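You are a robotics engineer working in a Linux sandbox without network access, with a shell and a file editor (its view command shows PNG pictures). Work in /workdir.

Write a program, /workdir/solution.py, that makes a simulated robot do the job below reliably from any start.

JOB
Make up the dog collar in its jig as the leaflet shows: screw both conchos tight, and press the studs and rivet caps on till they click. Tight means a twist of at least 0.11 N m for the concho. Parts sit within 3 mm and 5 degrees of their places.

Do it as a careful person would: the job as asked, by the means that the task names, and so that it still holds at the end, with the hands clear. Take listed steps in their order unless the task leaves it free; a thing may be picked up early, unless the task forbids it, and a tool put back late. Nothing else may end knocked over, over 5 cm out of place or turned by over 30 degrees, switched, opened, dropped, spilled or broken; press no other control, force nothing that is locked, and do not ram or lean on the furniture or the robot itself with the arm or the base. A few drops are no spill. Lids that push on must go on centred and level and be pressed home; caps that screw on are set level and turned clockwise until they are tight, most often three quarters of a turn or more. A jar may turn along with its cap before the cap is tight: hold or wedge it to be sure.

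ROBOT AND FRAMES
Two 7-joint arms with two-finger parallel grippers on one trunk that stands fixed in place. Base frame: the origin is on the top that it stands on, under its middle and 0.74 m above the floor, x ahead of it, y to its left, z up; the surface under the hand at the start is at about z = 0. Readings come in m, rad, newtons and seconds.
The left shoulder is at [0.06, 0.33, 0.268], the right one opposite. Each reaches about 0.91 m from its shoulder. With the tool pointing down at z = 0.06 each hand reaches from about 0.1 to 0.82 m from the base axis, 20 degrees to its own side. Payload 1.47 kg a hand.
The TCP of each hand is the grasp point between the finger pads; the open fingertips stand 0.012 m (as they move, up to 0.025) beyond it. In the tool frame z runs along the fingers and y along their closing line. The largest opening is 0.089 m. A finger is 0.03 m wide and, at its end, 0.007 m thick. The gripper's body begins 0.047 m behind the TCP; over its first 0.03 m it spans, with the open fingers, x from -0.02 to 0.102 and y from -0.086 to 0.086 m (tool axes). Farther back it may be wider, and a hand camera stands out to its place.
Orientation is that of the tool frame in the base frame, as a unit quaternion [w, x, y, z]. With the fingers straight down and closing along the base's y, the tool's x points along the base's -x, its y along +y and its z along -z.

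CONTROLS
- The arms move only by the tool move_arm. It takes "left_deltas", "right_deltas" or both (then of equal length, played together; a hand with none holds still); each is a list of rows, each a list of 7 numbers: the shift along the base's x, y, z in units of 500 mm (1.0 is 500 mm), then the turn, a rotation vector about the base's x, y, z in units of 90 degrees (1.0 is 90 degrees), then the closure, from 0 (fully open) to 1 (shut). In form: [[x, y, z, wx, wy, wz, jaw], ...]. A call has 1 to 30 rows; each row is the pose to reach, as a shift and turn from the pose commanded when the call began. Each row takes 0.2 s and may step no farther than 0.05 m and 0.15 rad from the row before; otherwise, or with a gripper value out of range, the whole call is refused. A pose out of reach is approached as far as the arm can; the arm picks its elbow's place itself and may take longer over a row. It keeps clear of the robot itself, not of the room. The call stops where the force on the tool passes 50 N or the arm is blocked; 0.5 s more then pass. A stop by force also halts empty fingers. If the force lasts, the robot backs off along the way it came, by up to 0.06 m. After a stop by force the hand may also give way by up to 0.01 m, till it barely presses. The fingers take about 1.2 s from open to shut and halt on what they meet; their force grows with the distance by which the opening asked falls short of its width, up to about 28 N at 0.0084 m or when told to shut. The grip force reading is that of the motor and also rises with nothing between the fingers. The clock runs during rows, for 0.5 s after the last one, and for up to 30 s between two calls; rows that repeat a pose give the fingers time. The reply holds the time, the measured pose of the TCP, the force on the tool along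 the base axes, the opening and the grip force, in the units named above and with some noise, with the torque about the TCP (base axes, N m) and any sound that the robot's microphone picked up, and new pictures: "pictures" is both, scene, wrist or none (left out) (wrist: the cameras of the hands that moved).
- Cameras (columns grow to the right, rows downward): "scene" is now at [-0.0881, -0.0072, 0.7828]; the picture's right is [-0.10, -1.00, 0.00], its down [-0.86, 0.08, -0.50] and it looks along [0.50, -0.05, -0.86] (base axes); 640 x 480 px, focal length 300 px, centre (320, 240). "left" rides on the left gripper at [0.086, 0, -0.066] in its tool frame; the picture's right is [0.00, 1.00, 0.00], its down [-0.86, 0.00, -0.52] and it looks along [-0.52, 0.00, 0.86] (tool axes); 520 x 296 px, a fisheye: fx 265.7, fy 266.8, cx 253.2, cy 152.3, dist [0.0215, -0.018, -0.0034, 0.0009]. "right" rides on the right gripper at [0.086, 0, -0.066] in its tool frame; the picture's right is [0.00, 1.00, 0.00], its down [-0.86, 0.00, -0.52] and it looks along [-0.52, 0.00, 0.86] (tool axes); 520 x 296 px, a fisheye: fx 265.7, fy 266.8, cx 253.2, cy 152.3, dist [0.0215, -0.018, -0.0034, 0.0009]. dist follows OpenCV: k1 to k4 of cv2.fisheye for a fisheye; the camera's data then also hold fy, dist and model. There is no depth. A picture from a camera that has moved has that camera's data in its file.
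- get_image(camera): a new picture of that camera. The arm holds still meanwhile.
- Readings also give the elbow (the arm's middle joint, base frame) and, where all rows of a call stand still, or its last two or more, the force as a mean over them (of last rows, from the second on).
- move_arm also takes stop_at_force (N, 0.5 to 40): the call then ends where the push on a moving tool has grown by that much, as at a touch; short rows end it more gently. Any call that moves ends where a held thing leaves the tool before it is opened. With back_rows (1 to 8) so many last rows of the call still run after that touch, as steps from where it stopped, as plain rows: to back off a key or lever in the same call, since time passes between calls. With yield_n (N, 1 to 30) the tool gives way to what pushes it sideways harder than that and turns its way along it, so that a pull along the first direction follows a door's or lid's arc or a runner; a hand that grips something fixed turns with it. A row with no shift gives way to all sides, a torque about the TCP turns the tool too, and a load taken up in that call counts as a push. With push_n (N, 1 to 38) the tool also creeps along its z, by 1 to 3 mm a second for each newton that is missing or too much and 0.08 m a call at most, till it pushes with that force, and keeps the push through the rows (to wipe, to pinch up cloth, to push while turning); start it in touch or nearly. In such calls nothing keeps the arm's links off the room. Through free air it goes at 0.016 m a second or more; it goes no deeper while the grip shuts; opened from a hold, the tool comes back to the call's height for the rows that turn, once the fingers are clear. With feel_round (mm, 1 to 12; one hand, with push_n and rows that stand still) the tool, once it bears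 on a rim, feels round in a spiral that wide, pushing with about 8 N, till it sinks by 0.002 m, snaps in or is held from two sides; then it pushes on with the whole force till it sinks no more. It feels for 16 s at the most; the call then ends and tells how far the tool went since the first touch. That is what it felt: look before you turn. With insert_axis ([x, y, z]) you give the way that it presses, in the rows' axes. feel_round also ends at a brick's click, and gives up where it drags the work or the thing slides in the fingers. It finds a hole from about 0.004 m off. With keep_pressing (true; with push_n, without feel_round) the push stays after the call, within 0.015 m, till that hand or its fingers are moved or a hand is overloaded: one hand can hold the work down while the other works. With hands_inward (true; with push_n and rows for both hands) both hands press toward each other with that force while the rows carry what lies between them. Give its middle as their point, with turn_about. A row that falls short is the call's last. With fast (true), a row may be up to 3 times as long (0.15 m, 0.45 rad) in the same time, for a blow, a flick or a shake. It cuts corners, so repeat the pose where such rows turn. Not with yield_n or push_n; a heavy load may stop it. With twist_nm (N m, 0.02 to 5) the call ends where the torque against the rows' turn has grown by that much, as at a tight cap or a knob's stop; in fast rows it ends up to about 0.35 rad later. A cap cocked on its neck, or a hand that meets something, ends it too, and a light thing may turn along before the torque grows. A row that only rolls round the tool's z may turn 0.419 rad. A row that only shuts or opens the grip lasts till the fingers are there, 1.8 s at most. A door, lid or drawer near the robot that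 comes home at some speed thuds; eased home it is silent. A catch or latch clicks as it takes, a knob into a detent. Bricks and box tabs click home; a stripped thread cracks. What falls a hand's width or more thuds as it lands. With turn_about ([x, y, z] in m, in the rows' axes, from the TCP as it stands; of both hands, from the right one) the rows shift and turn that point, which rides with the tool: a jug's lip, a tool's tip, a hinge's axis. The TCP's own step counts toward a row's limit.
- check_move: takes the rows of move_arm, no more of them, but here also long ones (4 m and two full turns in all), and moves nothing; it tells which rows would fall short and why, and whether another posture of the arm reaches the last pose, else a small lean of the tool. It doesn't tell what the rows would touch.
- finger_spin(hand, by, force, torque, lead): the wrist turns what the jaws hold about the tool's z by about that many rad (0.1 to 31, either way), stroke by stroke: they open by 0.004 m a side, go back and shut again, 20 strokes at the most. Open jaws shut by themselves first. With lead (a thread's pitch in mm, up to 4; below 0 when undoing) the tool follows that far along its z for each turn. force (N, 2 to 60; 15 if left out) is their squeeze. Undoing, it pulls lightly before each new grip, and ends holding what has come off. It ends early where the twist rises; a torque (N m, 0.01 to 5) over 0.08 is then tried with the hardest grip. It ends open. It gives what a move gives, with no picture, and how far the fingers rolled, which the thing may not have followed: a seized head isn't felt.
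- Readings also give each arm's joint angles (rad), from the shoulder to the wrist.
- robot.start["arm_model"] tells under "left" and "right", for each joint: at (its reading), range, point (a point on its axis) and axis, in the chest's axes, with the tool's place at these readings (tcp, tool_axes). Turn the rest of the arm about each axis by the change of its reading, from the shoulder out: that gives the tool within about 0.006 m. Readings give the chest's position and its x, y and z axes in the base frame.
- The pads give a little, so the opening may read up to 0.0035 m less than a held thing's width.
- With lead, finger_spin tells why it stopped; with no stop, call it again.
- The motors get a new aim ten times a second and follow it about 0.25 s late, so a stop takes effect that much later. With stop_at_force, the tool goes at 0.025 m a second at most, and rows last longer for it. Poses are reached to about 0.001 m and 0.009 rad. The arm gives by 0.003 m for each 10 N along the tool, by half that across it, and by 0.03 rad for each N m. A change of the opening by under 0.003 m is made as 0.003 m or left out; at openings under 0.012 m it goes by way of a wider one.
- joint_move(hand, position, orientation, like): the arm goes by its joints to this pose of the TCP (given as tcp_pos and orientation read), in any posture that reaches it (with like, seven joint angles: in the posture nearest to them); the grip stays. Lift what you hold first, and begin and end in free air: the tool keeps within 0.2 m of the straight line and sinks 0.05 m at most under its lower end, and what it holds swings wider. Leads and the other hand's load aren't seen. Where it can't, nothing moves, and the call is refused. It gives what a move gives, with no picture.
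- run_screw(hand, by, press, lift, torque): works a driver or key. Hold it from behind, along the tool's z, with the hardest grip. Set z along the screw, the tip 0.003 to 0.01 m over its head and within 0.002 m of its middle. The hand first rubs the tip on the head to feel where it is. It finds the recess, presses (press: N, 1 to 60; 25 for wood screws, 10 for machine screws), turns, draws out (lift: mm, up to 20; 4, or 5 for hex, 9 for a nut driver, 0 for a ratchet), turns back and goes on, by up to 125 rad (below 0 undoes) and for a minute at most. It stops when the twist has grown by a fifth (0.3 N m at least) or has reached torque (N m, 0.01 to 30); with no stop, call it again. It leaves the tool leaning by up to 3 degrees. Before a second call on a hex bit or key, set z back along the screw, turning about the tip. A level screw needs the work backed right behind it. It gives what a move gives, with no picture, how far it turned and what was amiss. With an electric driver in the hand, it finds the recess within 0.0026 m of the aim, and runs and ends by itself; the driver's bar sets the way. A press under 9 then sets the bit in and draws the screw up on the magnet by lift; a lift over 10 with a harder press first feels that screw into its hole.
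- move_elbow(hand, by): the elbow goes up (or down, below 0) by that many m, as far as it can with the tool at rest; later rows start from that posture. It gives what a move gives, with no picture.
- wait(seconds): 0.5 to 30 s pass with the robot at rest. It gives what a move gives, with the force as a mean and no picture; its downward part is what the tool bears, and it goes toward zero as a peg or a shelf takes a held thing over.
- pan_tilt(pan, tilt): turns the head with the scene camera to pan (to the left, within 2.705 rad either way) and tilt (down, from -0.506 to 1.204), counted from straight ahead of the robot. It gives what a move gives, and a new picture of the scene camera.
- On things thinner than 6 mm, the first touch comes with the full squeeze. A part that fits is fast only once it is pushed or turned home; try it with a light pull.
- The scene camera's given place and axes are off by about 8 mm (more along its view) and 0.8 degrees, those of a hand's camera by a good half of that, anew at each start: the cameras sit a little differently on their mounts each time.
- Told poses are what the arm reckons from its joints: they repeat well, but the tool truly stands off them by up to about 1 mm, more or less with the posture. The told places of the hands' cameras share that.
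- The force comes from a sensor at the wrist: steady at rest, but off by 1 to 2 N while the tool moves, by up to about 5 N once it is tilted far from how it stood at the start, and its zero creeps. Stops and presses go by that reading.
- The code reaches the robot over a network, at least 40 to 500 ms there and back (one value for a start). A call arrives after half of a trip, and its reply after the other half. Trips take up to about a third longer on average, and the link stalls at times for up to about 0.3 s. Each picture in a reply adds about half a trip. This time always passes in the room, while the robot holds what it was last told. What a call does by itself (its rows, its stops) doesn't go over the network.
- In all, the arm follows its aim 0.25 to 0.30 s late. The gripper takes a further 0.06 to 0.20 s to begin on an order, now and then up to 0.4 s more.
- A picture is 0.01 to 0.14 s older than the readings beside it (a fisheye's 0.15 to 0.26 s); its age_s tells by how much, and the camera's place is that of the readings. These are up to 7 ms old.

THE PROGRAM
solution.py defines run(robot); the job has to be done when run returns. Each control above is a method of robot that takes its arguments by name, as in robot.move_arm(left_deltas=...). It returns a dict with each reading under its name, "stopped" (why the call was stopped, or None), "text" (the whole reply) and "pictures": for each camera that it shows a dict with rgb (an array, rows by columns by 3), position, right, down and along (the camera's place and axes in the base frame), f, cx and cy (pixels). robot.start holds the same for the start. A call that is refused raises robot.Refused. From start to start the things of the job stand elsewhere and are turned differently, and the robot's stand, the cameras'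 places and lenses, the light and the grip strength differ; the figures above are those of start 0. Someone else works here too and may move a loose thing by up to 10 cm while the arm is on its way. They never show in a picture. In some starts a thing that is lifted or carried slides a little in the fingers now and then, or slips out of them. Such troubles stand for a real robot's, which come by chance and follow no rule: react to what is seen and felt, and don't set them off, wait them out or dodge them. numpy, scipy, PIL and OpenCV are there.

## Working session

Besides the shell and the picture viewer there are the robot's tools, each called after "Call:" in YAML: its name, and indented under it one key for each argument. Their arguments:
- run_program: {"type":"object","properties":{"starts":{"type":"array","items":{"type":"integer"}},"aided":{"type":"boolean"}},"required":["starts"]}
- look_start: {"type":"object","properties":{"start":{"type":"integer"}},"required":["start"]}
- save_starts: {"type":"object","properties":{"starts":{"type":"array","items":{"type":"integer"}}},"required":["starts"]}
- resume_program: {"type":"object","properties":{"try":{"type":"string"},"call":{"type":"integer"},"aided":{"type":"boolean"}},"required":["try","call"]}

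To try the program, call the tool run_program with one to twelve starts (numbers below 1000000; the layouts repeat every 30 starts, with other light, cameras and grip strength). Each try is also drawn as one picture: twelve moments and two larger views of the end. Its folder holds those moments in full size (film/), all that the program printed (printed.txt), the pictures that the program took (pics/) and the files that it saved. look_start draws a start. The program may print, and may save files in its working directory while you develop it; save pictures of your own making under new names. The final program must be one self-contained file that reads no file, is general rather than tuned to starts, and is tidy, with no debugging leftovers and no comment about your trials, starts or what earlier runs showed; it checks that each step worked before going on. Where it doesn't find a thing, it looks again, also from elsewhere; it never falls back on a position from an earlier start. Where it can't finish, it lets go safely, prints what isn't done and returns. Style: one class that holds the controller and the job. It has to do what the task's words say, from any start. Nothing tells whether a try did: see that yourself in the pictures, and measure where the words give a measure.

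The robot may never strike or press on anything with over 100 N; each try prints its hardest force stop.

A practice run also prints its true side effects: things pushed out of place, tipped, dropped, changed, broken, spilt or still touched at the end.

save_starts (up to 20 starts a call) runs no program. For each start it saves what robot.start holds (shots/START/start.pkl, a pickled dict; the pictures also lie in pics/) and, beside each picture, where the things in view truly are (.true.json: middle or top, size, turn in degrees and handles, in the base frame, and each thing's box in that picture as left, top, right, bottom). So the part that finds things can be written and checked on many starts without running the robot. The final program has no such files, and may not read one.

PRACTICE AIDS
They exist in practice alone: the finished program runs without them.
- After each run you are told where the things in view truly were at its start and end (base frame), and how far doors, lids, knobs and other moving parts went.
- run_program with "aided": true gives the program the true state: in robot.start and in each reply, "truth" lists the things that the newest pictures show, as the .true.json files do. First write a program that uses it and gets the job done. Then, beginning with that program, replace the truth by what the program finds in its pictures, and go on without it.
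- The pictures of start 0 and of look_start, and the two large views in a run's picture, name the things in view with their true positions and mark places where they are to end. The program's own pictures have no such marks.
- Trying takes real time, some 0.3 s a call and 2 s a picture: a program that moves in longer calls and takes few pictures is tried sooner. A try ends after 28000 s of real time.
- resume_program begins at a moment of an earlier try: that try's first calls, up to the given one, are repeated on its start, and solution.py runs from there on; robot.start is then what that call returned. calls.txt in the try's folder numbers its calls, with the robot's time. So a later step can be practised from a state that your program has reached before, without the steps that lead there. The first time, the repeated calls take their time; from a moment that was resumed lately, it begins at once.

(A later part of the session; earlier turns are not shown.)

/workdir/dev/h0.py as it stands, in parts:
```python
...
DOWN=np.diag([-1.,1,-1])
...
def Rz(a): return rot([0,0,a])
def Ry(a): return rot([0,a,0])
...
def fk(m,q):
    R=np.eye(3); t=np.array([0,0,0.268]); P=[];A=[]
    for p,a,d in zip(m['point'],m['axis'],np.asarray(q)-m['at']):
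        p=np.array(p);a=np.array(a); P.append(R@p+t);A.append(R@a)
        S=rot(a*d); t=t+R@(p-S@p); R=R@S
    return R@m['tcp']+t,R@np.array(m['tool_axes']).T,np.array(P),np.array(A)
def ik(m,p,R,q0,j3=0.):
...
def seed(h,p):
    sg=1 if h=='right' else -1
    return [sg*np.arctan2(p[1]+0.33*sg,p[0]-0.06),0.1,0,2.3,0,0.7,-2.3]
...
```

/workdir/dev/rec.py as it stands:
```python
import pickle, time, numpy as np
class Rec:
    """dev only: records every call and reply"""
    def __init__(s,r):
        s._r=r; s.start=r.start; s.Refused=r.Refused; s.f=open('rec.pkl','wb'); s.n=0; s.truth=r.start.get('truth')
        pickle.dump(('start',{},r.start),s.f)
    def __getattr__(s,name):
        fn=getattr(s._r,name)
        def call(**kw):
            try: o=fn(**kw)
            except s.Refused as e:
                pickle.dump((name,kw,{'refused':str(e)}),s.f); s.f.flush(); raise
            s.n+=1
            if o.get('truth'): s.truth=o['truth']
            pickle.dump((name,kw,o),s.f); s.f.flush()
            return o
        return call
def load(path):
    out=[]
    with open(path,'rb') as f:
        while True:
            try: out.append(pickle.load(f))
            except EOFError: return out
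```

```bash
cd /workdir && sed -e 's/ T \[[^]]*\]//' runs/006_start2/printed.txt | grep -v '^pic' | sed -n 1,62p | cut -c1-130; echo; sed -e 's/ T \[[^]]*\]//' runs/006_start19/printed.txt | grep -v '^pic' | sed -n 3,18p | cut -c1-150
```

```text
[1] 5.8 jm l [220. 520. 250.] err [0.2 0.  0. ] [-3. -3.  5.] F [0.2, -0.3, 0.5] w 0.0888 0.1  
     like [-0.87 -0.82  0.    2.64  0.    1.32  1.77] [-0.874, -0.82, 0.0, 2.641, 0.003, 1.321, 1.772]
[2] 7.5 jm r [310. -85. 120.] err [ 0.2 -0.2 -0.3] [-2.  0.  0.] F [0.3, 0.3, 0.1] w 0.0888 0.1  
     like [ 0.78 -0.23  0.    2.62 -0.    0.75 -2.37] [0.775, -0.227, 0.0, 2.623, 0.0, 0.747, -2.367]
[3] 9.0 go r [310. -85.  42.] err [0.2 0.2 0.3] [-2.  0.  0.] F [0.1, 0.1, 0.1] w 0.0039 1.6  
[4] 10.3 touch r [310. -85.  37.] err [ 0.1 -0.2  0. ] [0. 0. 0.] F [0.2, 0.3, 0.2] w 0.0 22.7  
[5] 11.5 touch r [310. -85.  36.] err [ 0.4 -0.   0.4] [0. 0. 0.] F [0.1, 0.4, 1.3] w 0.0 21.4  
[6] 12.8 touch r [310. -85.  35.] err [ 0.4 -0.   1.4] [0. 0. 0.] F [-0.3, -0.2, 3.3] w 0.0 22.0  
[7] 14.1 touch r [310. -85.  34.] err [ 0.4 -0.   2.4] [0. 0. 0.] F [-1.2, -1.2, 5.8] w 0.0 22.3  
[8] 15.3 go r [310. -85.  42.] err [-0.3 -0.4 -0.4] [-2.  0.  0.] F [0.3, 0.2, 0.1] w 0.014 0.0  
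[9] 16.6 touch r [310. -85.  37.] err [ 0.  -0.1  0.4] [0. 0. 0.] F [0.2, 0.5, 0.1] w 0.014 0.1  
[10] 17.9 touch r [310. -85.  36.] err [ 0.1 -0.   1.4] [0. 0. 0.] F [-0.3, 0.2, 2.5] w 0.014 0.1  
[11] 19.1 touch r [310. -85.  35.] err [ 0.1 -0.   2.4] [0. 0. 0.] F [-1.4, -1.3, 5.6] w 0.014 0.0  
[12] 20.4 touch r [310. -85.  34.] err [0.1 0.1 3.3] [-2.  0.  0.] F [-2.4, -1.9, 8.4] w 0.014 0.4  
[13] 21.7 go r [310. -85.  42.] err [ 0.1 -0.1  0.4] [-2.  0.  0.] F [0.2, 0.3, -0.1] w 0.0253 0.1  
[14] 23.0 touch r [310. -85.  37.] err [ 0.2 -0.   0.2] [0. 0. 0.] F [0.2, 0.4, 0.3] w 0.0253 0.1  
[15] 24.2 touch r [310. -85.  36.] err [0.2 0.1 1.2] [0. 0. 0.] F [-0.7, -0.1, 2.6] w 0.0248 0.1  
[16] 25.5 touch r [310. -85.  35.] err [0.2 0.2 2.2] [0. 0. 0.] F [-1.5, -1.0, 5.6] w 0.0253 0.2  
[17] 26.9 touch r [310. -85.  34.] err [0.2 0.3 3.1] [-2.  0.  0.] F [-2.3, -1.9, 8.2] w 0.0253 0.7  
[18] 28.2 go r [310. -85.  42.] err [-0.1 -0.2  0. ] [-2.  0.  2.] F [0.2, 0.2, -0.2] w 0.0363 0.1  
[19] 29.4 touch r [310. -85.  37.] err [ 0.  -0.3  0. ] [-2.  0.  0.] F [0.3, 0.3, -0.1] w 0.0363 0.1  
[20] 30.7 touch r [310. -85.  36.] err [ 0.  -0.   0.5] [0. 0. 2.] F [0.7, 0.6, 1.2] w 0.0363 0.1  
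[21] 32.0 touch r [310. -85.  35.] err [ 0.  -0.   1.5] [0. 0. 2.] F [-0.1, 0.0, 3.3] w 0.0363 0.1  
[22] 33.3 touch r [310. -85.  34.] err [0.  0.1 2.5] [-2.  0.  2.] F [-1.1, -0.7, 5.7] w 0.0363 0.2  
[23] 34.5 go r [310. -85.  42.] err [ 0.1  0.1 -0.8] [-2.  0.  2.] F [0.4, 0.3, -0.1] w 0.0497 0.2  
[24] 35.8 touch r [310. -85.  35.] err [ 0.2  0.3 -0.1] [0. 0. 2.] F [0.3, 0.3, 0.3] w 0.0497 0.2  
[25] 37.1 touch r [310. -85.  34.] err [0.2 0.4 0.9] [0. 0. 2.] F [-0.4, -0.3, 2.6] w 0.0497 0.0  
[26] 38.4 touch r [310. -85.  33.] err [0.3 0.6 1.8] [-2.  0.  2.] F [-1.4, -0.8, 5.4] w 0.0499 0.6  
[27] 39.6 touch r [310. -85.  32.] err [0.3 0.8 2.7] [-2.  0.  2.] F [-2.3, -1.7, 8.0] w 0.0504 2.1  
[28] 40.9 go r [310. -85.  42.] err [-0.1 -0.5  0.1] [-2.  0.  2.] F [0.2, 0.2, -0.1] w 0.0704 0.0  
[29] 42.2 touch r [310. -85.  32.] err [ 0.  -0.2  0.1] [-2.  0.  2.] F [0.4, 0.1, 0.1] w 0.0704 0.1  
[30] 43.4 touch r [310. -85.  31.] err [ 0.2 -0.3  0.1] [-2.  0.  2.] F [0.3, 0.2, 0.2] w 0.0704 0.0  
[31] 44.7 touch r [310. -85.  30.] err [ 0.3 -0.3  0.7] [0. 0. 2.] F [0.6, -0.3, 1.7] w 0.0704 0.4  
[32] 46.0 touch r [310. -85.  29.] err [ 0.3 -0.   1.5] [-2.  0.  2.] F [-0.7, -0.9, 5.6] w 0.0708 1.1  
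[33] 47.0 go r [310. -85.  90.] err [-0.1  0.1 -0.1] [0. 0. 2.] F [0.0, 0.3, -0.3] w 0.0216 0.1  
[34] 49.3 go r [288. 190.  90.] err [ 0.2  0.3 -0.6] [-4.  2.  4.] F [0.5, 0.2, -0.1] w 0.0216 0.0  
[36] 50.5 go r [288. 190.  52.] err [-0.2  0.2  0.2] [-2.  0.  2.] F [0.0, 0.5, 0.1] w 0.0216 0.1  
[38] 51.5 go r [288. 190.  38.] err [-0.1 -0.4 -0.1] [-2.  0.  2.] F [0.4, 0.2, -0.2] w 0.0216 0.0  
[40] 53.4 go r [288. 190.  38.] err [0.  0.  0.1] [-2.  0.  2.] F [0.1, 0.3, -0.2] w 0.014 27.8  
[42] 54.7 go r [288. 190.  90.] err [-0.4 -0.8  0.7] [-2.  0.  2.] F [0.1, 0.3, 0.1] w 0.014 28.1  
[44] 57.3 go r [210.  15.  70.] err [-0.1  0.6 -0.2] [-2.  0.  2.] F [0.5, 0.3, -0.1] w 0.014 28.0  
[46] 59.4 go r [210.  15.  55.] err [ 0.5  0.7 -0.1] [-2.  0.  2.] F [0.2, 0.4, 0.0] w 0.014 28.0  
[49] 62.3 (0, 0) r [210.  15.  49.] err [0.2 0.2 0.1] [-2.  0.  2.] F [0.4, 0.2, 0.1] w 0.014 28.3  
[52] 66.0 (4, 0) r [214.  15.  49.] err [0.3 0.4 2.4] [-2.  0.  2.] F [-0.4, -0.9, 4.9] w 0.014 27.8  
[55] 69.6 (2.5, 0) r [212.5  15.   49. ] err [1.1 0.3 2.4] [-2.  0.  2.] F [-0.4, -1.1, 4.6] w 0.014 27.4  
[58] 73.2 (2, 0) r [212.  15.  49.] err [ 0.1 -0.1  1.5] [-2.  0.  2.] F [-0.6, -0.4, 2.4] w 0.014 28.0  
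[61] 76.8 (1.5, 0) r [211.5  15.   49. ] err [ 0.  -0.2  0.7] [-2.  2.  2.] F [-0.7, 0.6, 1.0] w 0.014 28.3  
[64] 80.4 (1, 0) r [211.  15.  49.] err [-0.1 -0.  -0.2] [-2.  0.  2.] F [0.2, 0.2, -0.1] w 0.014 28.5  
[67] 84.0 (-1, 0) r [209.  15.  49.] err [0.4 0.3 0.7] [ 0. -2.  2.] F [1.3, 0.8, 0.9] w 0.014 28.2  
[70] 87.6 (-1.5, 0) r [208.5  15.   49. ] err [0.9 0.3 0.4] [0. 0. 2.] F [0.9, 0.6, 0.5] w 0.014 28.3  
[73] 91.2 (-2, 0) r [208.  15.  49.] err [0.7 0.3 1.1] [-2. -2.  2.] F [1.4, -0.1, 1.4] w 0.014 27.8  
[76] 95.0 (-2.5, 0) r [207.5  15.   49. ] err [0.4 0.5 1.7] [ 0. -2.  2.] F [2.2, 0.2, 2.4] w 0.014 28.1  
[79] 98.7 (0, 2.5) r [210.   17.5  49. ] err [ 0.7 -0.2  1.9] [-4.  0.  2.] F [-0.3, -1.8, 4.9] w 0.014 27.9  
[82] 102.2 (0, 2) r [210.  17.  49.] err [ 0.8 -0.   1.5] [-4.  0.  2.] F [0.0, -1.7, 3.5] w 0.014 28.3  
[85] 105.9 (0, 1.5) r [210.   16.5  49. ] err [ 0.6 -0.   1. ] [-2.  0.  2.] F [0.5, -0.4, 1.9] w 0.014 28.3  
[88] 109.5 (0, 1) r [210.  16.  49.] err [ 0.6 -0.4  0. ] [-4.  0.  2.] F [0.5, -1.6, 1.3] w 0.014 28.4  
[91] 113.1 (0, -1) r [210.  14.  49.] err [ 0.1 -0.1  0.1] [0. 0. 2.] F [0.4, 0.7, 0.3] w 0.014 28.2  
[94] 116.7 (0, -1.5) r [210.   13.5  49. ] err [0.3 0.6 0.3] [-2.  0.  2.] F [0.2, 0.5, -0.1] w 0.014 27.1  
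[97] 120.3 (0, -2) r [210.  13.  49.] err [0.2 0.6 0.6] [0. 0. 2.] F [0.4, 1.3, 1.2] w 0.014 27.9  
[100] 123.9 (0, -2.5) r [210.   12.5  49. ] err [0.2 0.9 0.5] [0. 0. 2.] F [0.3, 1.6, 0.8] w 0.014 27.5  
[103] 125.9 go r [210.  15.  55.] err [ 0.1  0.1 -0.2] [-2.  0.  2.] F [0.3, 0.2, -0.1] w 0.014 27.9  
[104] 127.2 down r [210.  15.  52.] err [0.4 0.2 0.5] [-2.  0.  2.] F [0.1, 0.3, 0.1] w 0.014 28.1  

[2] 7.4 jm r [310. 185. 120.] err [-0.7 -0.1 -0.8] [-4. -4. -4.] F [0.1, 0.0, 0.3] w 0.0888 0.1  
     like [ 1.12  0.45 -0.    1.76  0.    0.93 -2.02] [1.082, 0.454, 0.045, 1.758, -0.031, 0.934, -1.997]
[3] 9.0 go r [310. 185.  90.] err [ 0.2 -0.5 -0.5] [ 0. -2. -4.] F [0.0, 0.1, 0.0] w 0.0332 0.1  
[4] 10.8 go r [288.  -1.  90.] err [-0.2 -0.9  0.2] [ 4. -4. -2.] F [0.0, 0.0, 0.1] w 0.0332 0.1  
[6] 12.2 go r [288.  -1.  52.] err [-0.2  0.2  0.2] [ 0. -2. -4.] F [-0.1, -0.1, 0.1] w 0.0332 0.1  
[8] 13.6 go r [288.  -1.  38.] err [-0.1 -0.7  0. ] [ 0. -2. -4.] F [0.2, -0.1, 0.1] w 0.0332 0.0  
[10] 15.8 go r [288.  -1.  38.] err [-0.1 -0.3  0.2] [ 2. -2. -4.] F [0.1, 0.0, 0.2] w 0.0248 28.3  
[12] 17.4 go r [288.  -1.  90.] err [ 0.  -0.4  0. ] [ 2. -2. -2.] F [0.2, -0.3, -0.3] w 0.0248 28.0  
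[14] 19.2 go r [210. 153.  70.] err [ 19.3 -39.1   4.8] [-4. -2. -4.] F [-0.1, 0.1, 0.0] w 0.0 17.9 stopped in row 4 (right hand): the held thing left
[16] 21.1 go r [210.  153.   57.5] err [-0.8  0.  -0.6] [0. 0. 0.] F [0.1, 0.0, 0.2] w 0.0 21.9  
[19] 24.5 (0, 0) r [210.  153.   51.5] err [-0.6  0.   1.6] [ 2. -0.  0.] F [-0.2, -0.7, 2.7] w 0.0 22.2  
[22] 28.5 (4, 0) r [214.  153.   51.5] err [-0.3  0.1  1.4] [ 2. -0.  0.] F [-0.5, -1.0, 2.7] w 0.0 22.1  
[25] 32.6 (2.5, 0) r [212.5 153.   51.5] err [0.1 0.1 1.5] [ 2. -0.  0.] F [0.2, 0.1, 2.8] w 0.0 22.1  
[28] 36.8 (2, 0) r [212.  153.   51.5] err [-0.5  0.1  1.5] [ 2. -0.  0.] F [0.0, -0.7, 2.8] w 0.0 22.3  
[31] 40.9 (1.5, 0) r [211.5 153.   51.5] err [0.1 0.3 1.5] [ 2. -0.  0.] F [-0.2, -0.9, 2.8] w 0.0 22.1  
[34] 45.1 (1, 0) r [211.  153.   51.5] err [-0.5  0.   1.3] [0. 0. 0.] F [-0.2, -1.4, 2.6] w 0.0 22.2  
```

```bash
cd /workdir && cat > dev/t1.py <<'EOF'
import sys; sys.path.insert(0,'/workdir/dev')
from h0 import *
np.set_printoptions(precision=2,suppress=True,linewidth=200)
m=pickle.load(open('shots/0/start.pkl','rb'))['arm_model']
for h in ['right','left']:
  for tip in [np.array([0.29,-0.08,0.013])]:
    for head in range(-180,180,30):
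        # tool tilts toward heading, camera up
        a=np.radians(head); R0=Rz(a+np.pi)@DOWN   # tool x along heading
        p=tip+[0,0,0.1]; q=ik(m[h],p,R0,seed(h,p))
        out=[]
        for j3 in [0]:
            qq=q.copy(); ok=True; path=[]
            for b in np.linspace(0,np.radians(68),8):
                R=R0@Ry(b); pp=tip-R@[-0.015,0,0.025]+[0,0,0.002]
                qq=ik(m[h],pp,R,qq,j3*b)
                if qq is None: ok=False;break
                path.append(qq)
            if ok:
                t,S,P,A=fk(m[h],qq)
                print(h,head,'toolz',R[:,2],'q0',path[0],'q1',qq,'wrist',P[4],'elbow',P[3])
EOF
python3 dev/t1.py
```

```text
right -180 toolz [-0.93  0.   -0.37] q0 [ 0.86 -0.05  0.    2.75 -0.    0.44 -2.28] q1 [ 0.47  0.79  0.    1.74  0.44  1.73 -2.88] wrist [ 0.51 -0.1   0.2 ] elbow [ 0.28 -0.22  0.44]
right -150 toolz [-0.8  -0.46 -0.37] q0 [ 0.84 -0.06  0.    2.77 -0.    0.44 -2.82] q1 [ 0.69  0.92  0.    1.5   0.17  1.91 -3.02] wrist [0.48 0.02 0.2 ] elbow [ 0.26 -0.16  0.4 ]
right -120 toolz [-0.46 -0.8  -0.37] q0 [ 0.82 -0.06 -0.    2.77 -0.    0.44  2.91] q1 [ 0.93  0.93 -0.    1.48 -0.12  1.92  3.05] wrist [0.39 0.11 0.2 ] elbow [ 0.22 -0.12  0.4 ]
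right -90 toolz [-0.   -0.93 -0.37] q0 [ 0.8  -0.05 -0.    2.76 -0.    0.44  2.37] q1 [ 1.15  0.82 -0.    1.69 -0.4   1.77  2.89] wrist [0.27 0.14 0.2 ] elbow [ 0.16 -0.1   0.43]
right -60 toolz [ 0.46 -0.8  -0.37] q0 [ 0.78 -0.03 -0.    2.73 -0.    0.44  1.83] q1 [ 1.34  0.65 -0.    2.04 -0.69  1.54  2.83] wrist [0.16 0.1  0.2 ] elbow [ 0.11 -0.12  0.47]
right -30 toolz [ 0.8  -0.46 -0.37] q0 [ 0.78 -0.01  0.    2.71 -0.    0.45  1.31] q1 [ 1.48  0.46 -0.    2.41 -1.05  1.31  2.88] wrist [0.09 0.01 0.2 ] elbow [ 0.08 -0.15  0.51]
right 0 toolz [ 0.93 -0.   -0.37] q0 [ 0.8   0.01  0.    2.68 -0.    0.45  0.8 ] q1 [ 1.52  0.28 -0.    2.76 -1.58  1.18  3.04] wrist [ 0.07 -0.09  0.2 ] elbow [ 0.07 -0.2   0.53]
right 30 toolz [ 0.8   0.46 -0.37] q0 [ 0.81  0.02  0.    2.67 -0.    0.46  0.29] q1 [ 1.31  0.16 -0.    3.06 -2.38  1.24 -3.08] wrist [ 0.1  -0.19  0.2 ] elbow [ 0.09 -0.23  0.55]
right 60 toolz [ 0.46  0.8  -0.37] q0 [ 0.84  0.02 -0.    2.67 -0.    0.46 -0.21] q1 [0.44 0.15 0.   3.09 2.56 1.27 3.08] wrist [ 0.19 -0.27  0.2 ] elbow [ 0.15 -0.29  0.55]
right 90 toolz [ 0.    0.93 -0.37] q0 [ 0.86  0.01 -0.    2.68 -0.    0.45 -0.71] q1 [ 0.14  0.26  0.    2.81  1.69  1.18 -3.07] wrist [ 0.28 -0.3   0.2 ] elbow [ 0.19 -0.31  0.54]
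right 120 toolz [-0.46  0.8  -0.37] q0 [ 0.87 -0.01 -0.    2.7  -0.    0.45 -1.23] q1 [ 0.16  0.43  0.    2.47  1.13  1.28 -2.9 ] wrist [ 0.38 -0.28  0.2 ] elbow [ 0.23 -0.3   0.51]
right 150 toolz [-0.8   0.46 -0.37] q0 [ 0.87 -0.03  0.    2.73 -0.    0.44 -1.75] q1 [ 0.29  0.62  0.    2.09  0.74  1.5  -2.83] wrist [ 0.47 -0.21  0.2 ] elbow [ 0.26 -0.27  0.48]
left -180 toolz [-0.93  0.   -0.37] q0 [ 1.09  0.3   0.    2.27 -0.    0.57 -2.05] q1 [ 0.69  1.06  0.    1.26  0.66  1.85 -2.63] wrist [ 0.51 -0.04  0.19] elbow [0.28 0.15 0.37]
left -150 toolz [-0.8  -0.46 -0.37] q0 [ 1.09  0.32  0.    2.24 -0.    0.58 -1.53] q1 [ 0.59  0.76  0.    1.83  0.99  1.47 -2.65] wrist [0.46 0.06 0.19] elbow [0.26 0.2  0.44]
left -120 toolz [-0.46 -0.8  -0.37] q0 [ 1.09  0.34 -0.    2.21 -0.    0.59 -1.01] q1 [ 0.58  0.53  0.    2.28  1.49  1.19 -2.78] wrist [0.38 0.12 0.2 ] elbow [0.22 0.22 0.5 ]
left -90 toolz [-0.   -0.93 -0.37] q0 [ 1.07  0.35 -0.    2.19 -0.    0.6  -0.5 ] q1 [ 0.72  0.36  0.    2.6   2.23  1.07 -2.99] wrist [0.28 0.14 0.2 ] elbow [0.17 0.23 0.52]
left -60 toolz [ 0.46 -0.8  -0.37] q0 [ 1.06  0.35 -0.    2.18 -0.    0.6   0.01] q1 [ 1.07  0.92 -0.    2.65  0.02 -1.61  0.01] wrist [0.15 0.16 0.06] elbow [0.19 0.1  0.4 ]
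left -30 toolz [ 0.8  -0.46 -0.37] q0 [ 1.04  0.35  0.    2.19 -0.    0.6   0.52] q1 [ 1.41  0.37 -0.    2.59 -2.19  1.07  2.98] wrist [0.11 0.04 0.2 ] elbow [0.08 0.18 0.52]
left 0 toolz [ 0.93 -0.   -0.37] q0 [ 1.03  0.34  0.    2.21 -0.    0.59  1.03] q1 [ 1.54  0.54 -0.    2.26 -1.46  1.2   2.77] wrist [ 0.07 -0.05  0.2 ] elbow [0.07 0.14 0.49]
left 30 toolz [ 0.8   0.46 -0.37] q0 [ 1.03  0.32 -0.    2.24 -0.    0.58  1.55] q1 [ 1.53  0.77 -0.    1.81 -0.97  1.48  2.65] wrist [ 0.08 -0.16  0.19] elbow [0.07 0.09 0.44]
left 60 toolz [ 0.46  0.8  -0.37] q0 [ 1.03  0.3  -0.    2.27 -0.    0.57  2.08] q1 [ 1.42  1.07 -0.    1.23 -0.65  1.87  2.63] wrist [ 0.15 -0.25  0.19] elbow [0.1  0.05 0.36]
```

```bash
cd /workdir; ls; ls dev runs; cat dev/h0.py; cat dev/rec.py; cat dev/v0.py; cat solution.py
```

```text
dev
pics
runs
shots
solution.py
start0
view
dev:
__pycache__
ba0.pkl
ba0.py
h0.py
mont.py
rec.py
t1.py
v0.py

runs:
002_start1
004_start0
005_start0
005_start19
005_start5
005_start7
006_start19
006_start2
006_start5
import numpy as np, pickle, os, sys, time
sys.path.insert(0,'/workdir/dev')
from rec import Rec
from scipy.spatial.transform import Rotation as Rot
from scipy.optimize import least_squares
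np.set_printoptions(precision=4,suppress=True,linewidth=200)
def quat2R(q): return Rot.from_quat([q[1],q[2],q[3],q[0]]).as_matrix()
def R2quat(R):
    q=Rot.from_matrix(R).as_quat(); return [float(q[3]),float(q[0]),float(q[1]),float(q[2])]
DOWN=np.diag([-1.,1,-1])
def rot(v):
    v=np.asarray(v,float); a=np.linalg.norm(v)
    if a<1e-12: return np.eye(3)
    x,y,z=v/a; K=np.array([[0,-z,y],[z,0,-x],[-y,x,0]]); return np.eye(3)+np.sin(a)*K+(1-np.cos(a))*K@K
def Rz(a): return rot([0,0,a])
def Ry(a): return rot([0,a,0])
def Rx(a): return rot([a,0,0])
def fk(m,q):
    R=np.eye(3); t=np.array([0,0,0.268]); P=[];A=[]
    for p,a,d in zip(m['point'],m['axis'],np.asarray(q)-m['at']):
        p=np.array(p);a=np.array(a); P.append(R@p+t);A.append(R@a)
        S=rot(a*d); t=t+R@(p-S@p); R=R@S
    return R@m['tcp']+t,R@np.array(m['tool_axes']).T,np.array(P),np.array(A)
def ik(m,p,R,q0,j3=0.):
    q=np.array(q0,float); lo,hi=np.array(m['range']).T
    for it in range(60):
        t,S,P,A=fk(m,q)
        e=np.r_[(p-t)*3,Rot.from_matrix(R@S.T).as_rotvec(),(j3-q[2])*0.3]
        if np.abs(e).max()<1e-3:
            q[6]=(q[6]+np.pi)%(2*np.pi)-np.pi
            return q
        J=np.vstack([np.cross(A,t-P).T*3,A.T,np.eye(7)[2]*0.3])
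        d=np.linalg.solve(J.T@J+1e-4*np.eye(7),J.T@e); q+=d*min(1,0.4/np.abs(d).max())
    return None
def seed(h,p):
    sg=1 if h=='right' else -1
    return [sg*np.arctan2(p[1]+0.33*sg,p[0]-0.06),0.1,0,2.3,0,0.7,-2.3]
class X:
    def __init__(s,r):
        s.r=Rec(r); s.o=r.start; s.jaw={'left':0,'right':0}; s.m=r.start['arm_model']
        s.cmd={h:s.pose(h) for h in s.jaw}; s.quiet=False
    def pose(s,h): return np.array(s.o[h+'_tcp_pos']), quat2R(s.o[h+'_orientation'])
    def extra(s):
        return [l for l in s.o['text'].split('\n') if not any(l.startswith(k) for k in ('time','left_','right_','chest','head','left joints','right joints'))]
    def show(s,h,tag):
        p,R=s.cmd[h]; p1,R1=s.pose(h)
        print(f"[{s.r.n}] {s.o['time']:.1f} {tag}",h[0],(p*1000).round(1),'err',np.round((p1-p)*1000,1),np.round(Rot.from_matrix(R1@R.T).as_rotvec()*1000),'F',s.o[h+'_wrist_force'],'T',s.o[h+'_torque'],'w',s.o[h+'_width'],s.o[h+'_gripper_force'],s.o['stopped'] or '',s.extra() or '')
    def go(s,h,p=None,R=None,jaw=None,hold=0,step=0.04,tag='go',**kw):
        p0,R0=s.cmd[h]
        if R is None: R=R0
        if p is None: p=p0
        if jaw is not None: s.jaw[h]=float(np.clip(1-jaw/0.089,0,1))
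        d=np.array(p)-p0; w=Rot.from_matrix(R@R0.T).as_rotvec()
        n=int(max(1,np.ceil(np.linalg.norm(d)/step),np.ceil(np.linalg.norm(w)/0.14)))
        rows=[list(d*(i+1)/n/0.5)+list(w*(i+1)/n/(np.pi/2))+[s.jaw[h]] for i in range(n)]
        rows+=[rows[-1]]*hold
        s.o=s.r.move_arm(**{h+'_deltas':rows},**kw)
        s.cmd[h]=(np.array(p,float),R)
        if not s.quiet: s.show(h,tag)
        if s.o['stopped'] or 'push_n' in kw or 'out of reach' in s.o['text']: s.cmd[h]=s.pose(h)
    def jm(s,h,p,R,j3=0.,q=None):
        if q is None: q=ik(s.m[h],np.array(p),R,seed(h,p),j3)
        s.o=s.r.joint_move(hand=h,position=[float(v) for v in p],orientation=R2quat(R),like=[float(v) for v in q])
        s.cmd[h]=(np.array(p,float),R); s.show(h,'jm'); print('     like',q.round(2),s.o[h+'_joint angles'])
    def pic(s,c):
        o=s.r.get_image(camera=c); print('pic',s.r.n); return o['pictures'][c]
    def truth(s,name,near=None):
        T=[t for t in s.r.truth if t['name']==name]
        if near is not None: T=sorted(T,key=lambda t:np.linalg.norm(np.array(t['centre'][:2])-near[:2]))[:1]
        print('TRUTH',[(t['name'],t['centre'],t['yaw'],t['tilt']) for t in T]); return T
import pickle, time, numpy as np
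class Rec:
    """dev only: records every call and reply"""
    def __init__(s,r):
        s._r=r; s.start=r.start; s.Refused=r.Refused; s.f=open('rec.pkl','wb'); s.n=0; s.truth=r.start.get('truth')
        pickle.dump(('start',{},r.start),s.f)
    def __getattr__(s,name):
        fn=getattr(s._r,name)
        def call(**kw):
            try: o=fn(**kw)
            except s.Refused as e:
                pickle.dump((name,kw,{'refused':str(e)}),s.f); s.f.flush(); raise
            s.n+=1
            if o.get('truth'): s.truth=o['truth']
            pickle.dump((name,kw,o),s.f); s.f.flush()
            return o
        return call
def load(path):
    out=[]
    with open(path,'rb') as f:
        while True:
            try: out.append(pickle.load(f))
            except EOFError: return out
import numpy as np, cv2, pickle
from scipy.spatial.transform import Rotation as Rot
np.set_printoptions(precision=4,suppress=True,linewidth=200)
def quat2R(q): return Rot.from_quat([q[1],q[2],q[3],q[0]]).as_matrix()
class Cam:
    def __init__(s,P,corr=None):
        s.P=P; s.rgb=P['rgb']
        R=np.array([P['right'],P['down'],P['along']],float).T
        u,_,vt=np.linalg.svd(R); s.R0=u@vt; s.p0=np.array(P['position'],float)
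        s.f=np.array([P['f'],P.get('fy',P['f'])]); s.c=np.array([P['cx'],P['cy']]); s.k=P.get('dist')
        s.set(np.zeros(6) if corr is None else corr)
    def set(s,c):
        s.p=s.p0+s.R0@c[:3]; s.R=s.R0@Rot.from_rotvec(c[3:6]).as_matrix(); return s
    def proj(s,X):
        q=(np.asarray(X)-s.p)@s.R
        r=np.hypot(q[...,0],q[...,1])+1e-12
        t=np.arctan2(r,q[...,2]); t2=t*t; k=s.k
        d=t*(1+t2*(k[0]+t2*(k[1]+t2*(k[2]+t2*k[3]))))
        return q[...,:2]*(d/r)[...,None]*s.f+s.c
    def ray(s,uv):
        m=(np.asarray(uv,float)-s.c)/s.f; d=np.linalg.norm(m,axis=-1)+1e-12; t=d.copy(); k=s.k
        for _ in range(8):
            t2=t*t; t=d/(1+t2*(k[0]+t2*(k[1]+t2*(k[2]+t2*k[3]))))
        return np.concatenate([m*(np.sin(t)/d)[...,None],np.cos(t)[...,None]],-1)@s.R.T
    def onz(s,uv,z):
        r=s.ray(uv); return s.p+r*((z-s.p[2])/r[...,2])[...,None]
    def ortho(s,x0,x1,y0,y1,z,res):
        xs=np.arange(x0,x1,res); ys=np.arange(y0,y1,res)
        X=np.stack(np.broadcast_arrays(xs[:,None],ys[None,:],z),-1)
        uv=s.proj(X).astype(np.float32)
        return cv2.remap(s.rgb,uv[...,0],uv[...,1],cv2.INTER_CUBIC),xs,ys
import sys; sys.path.insert(0,'/workdir/dev')
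from h0 import *
def run(robot):
    x=X(robot)
    c=np.array([t['centre'] for t in robot.start['truth'] if t['name']=='tan face strap'][0])+[-0.083,0,0]; c[2]=0
    start={0.045:19,-0.055:2,-0.005:5}[round(c[1],3)]
    x.jm('left',[0.22,0.52,0.25],Rz(-0.5)@DOWN)
    h='right'
    if start==19: P,w,post,zb=np.array([0.288,-0.001,0.012]),0.025,0.096,0.012
    if start==2: P,w,post,zb=np.array([0.288,0.19,0.012]),0.014,0.058,0.012
    if start==5: P,w,post,zb=np.array([0.474,-0.088,0.0]),0.013,0.024,0
    T=c+[0.03,-0.0+0.14,0] if start!=2 else c+[0.03,-0.03,0]
    x.jm(h,T+[0,0,0.12],DOWN)
    if start==2:
        for wd in [0,0.014,0.025,0.036,0.05,0.07]:
            x.go(h,T+[0,0,0.042],jaw=wd,hold=2)
            zt=0.037-(0.005 if wd>0.06 else 0.002 if wd>0.04 else 0)
            for k in [0,1,2,3]: x.go(h,T+[0,0,zt-0.001*k],hold=2,tag='touch')
    x.go(h,T+[0,0,0.09],jaw=w+0.008)
    x.go(h,P*[1,1,0]+[0,0,0.09]); x.pic(h)
    x.go(h,P+[0,0,0.04]); x.pic(h)
    x.go(h,P+[0,0,0.026]); x.pic(h)
    x.go(h,jaw=0,hold=2); x.pic(h)
    x.go(h,P*[1,1,0]+[0,0,0.09]); x.pic(h)
    Q=c+[-0.07,0.012+post,0]
    x.go(h,Q+[0,0,0.07]); x.pic(h)
    top={19:0.0285,2:0.026,5:0.028}[start]+0.026
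    x.go(h,Q+[0,0,top+0.003],hold=1); x.pic(h)
    for d in [(0,0),(4,0),(2.5,0),(2,0),(1.5,0),(1,0),(-1,0),(-1.5,0),(-2,0),(-2.5,0),(0,2.5),(0,2),(0,1.5),(0,1),(0,-1),(0,-1.5),(0,-2),(0,-2.5)]:
        q=Q+[d[0]/1000,d[1]/1000,0]
        x.quiet=True; x.go(h,q+[0,0,top+0.003]); x.quiet=False
        x.go(h,q+[0,0,top-0.003],step=0.002,hold=2,tag=str(d))
        x.quiet=True; x.go(h,q+[0,0,top+0.003]); x.quiet=False
    x.pic(h)
    x.go(h,Q+[0,0,top+0.003])
    for k in range(0,14,1):
        x.go(h,Q+[0,0,top-0.001*k],hold=2,tag='down')
        if abs(x.o[h+'_wrist_force'][2])>20: break
    x.pic(h)
    x.go(h,jaw=w+0.008)
    x.go(h,Q+[0,0,0.07]); x.pic(h)
    x.go(h,Q+[0.03,0,0.07],jaw=0.08); x.pic(h)
```

View /workdir/start0/pics/000_scene.png

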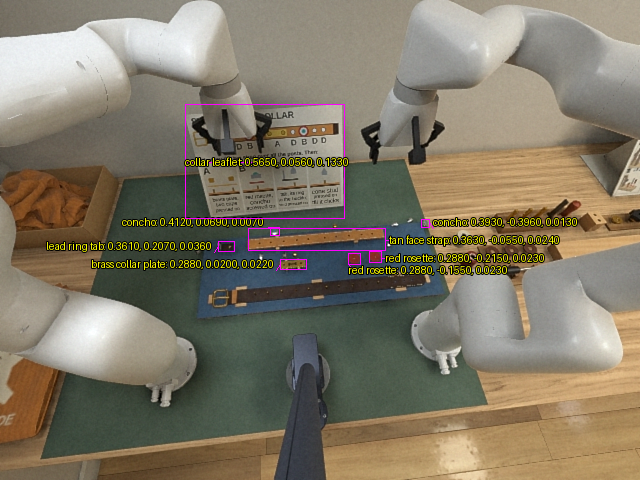

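```bash
cd /workdir; ls runs/006_start2/pics runs/006_start5/pics runs/006_start19/pics | head -80; cat dev/mont.py; ls view | tail -20
```

```text
runs/006_start19/pics:
000_left.json
000_left.png
000_right.json
000_right.png
000_scene.json
000_scene.png
007_right.json
007_right.png
009_right.json
009_right.png
011_right.json
011_right.png
014_right.json
014_right.png
016_right.json
016_right.png
018_right.json
018_right.png
021_right.json
021_right.png
089_right.json
089_right.png
107_right.json
107_right.png
111_right.json
111_right.png
113_right.json
113_right.png

runs/006_start2/pics:
000_left.json
000_left.png
000_right.json
000_right.png
000_scene.json
000_scene.png
044_right.json
044_right.png
046_right.json
046_right.png
048_right.json
048_right.png
050_right.json
050_right.png
053_right.json
053_right.png
055_right.json
055_right.png
057_right.json
057_right.png
124_right.json
124_right.png
142_right.json
142_right.png
146_right.json
146_right.png
148_right.json
148_right.png

runs/006_start5/pics:
000_left.json
000_left.png
000_right.json
000_right.png
000_scene.json
000_scene.png
007_right.json
007_right.png
009_right.json
009_right.png
011_right.json
011_right.png
014_right.json
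014_right.png
016_right.json
016_right.png
019_right.json
019_right.png
021_right.json
import sys,cv2,numpy as np,os
def mont(files,out,cols=2,scale=2,crop=None):
    ims=[]
    for f in files:
        im=cv2.imread(f) if isinstance(f,str) else f.copy()
        if crop: im=im[crop[1]:crop[3],crop[0]:crop[2]]
        im=cv2.resize(im,None,fx=scale,fy=scale,interpolation=cv2.INTER_CUBIC)
        if isinstance(f,str): cv2.putText(im,os.path.basename(f)[:-4],(3,14),0,0.5,(0,255,255),1)
        ims.append(im)
    H=max(i.shape[0] for i in ims);W=max(i.shape[1] for i in ims)
    ims=[cv2.copyMakeBorder(i,0,H-i.shape[0]+2,0,W-i.shape[1]+2,cv2.BORDER_CONSTANT) for i in ims]
    while len(ims)%cols: ims.append(np.zeros_like(ims[0]))
    cv2.imwrite(out,np.vstack([np.hstack(ims[i:i+cols]) for i in range(0,len(ims),cols)]))
if __name__=='__main__':
    out,cols,scale=sys.argv[1],int(sys.argv[2]),float(sys.argv[3])
    a=sys.argv[4:];crop=None
    if ',' in a[0]: crop=[int(v) for v in a[0].split(',')];a=a[1:]
    mont(a,out,cols,scale,crop)
a.png
b.png
c.png
s1.png
scenes0.png
```

```bash
cd /workdir; python dev/mont.py view/a.png 3 1 runs/006_start2/pics/0{44,46,48,50,55,57}_right.png runs/006_start2/pics/{142,146,148}_right.png runs/006_start5/pics/0{11,14,21}_right.png runs/006_start19/pics/0{11,14,16}_right.png
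```

```text
(no output)
```

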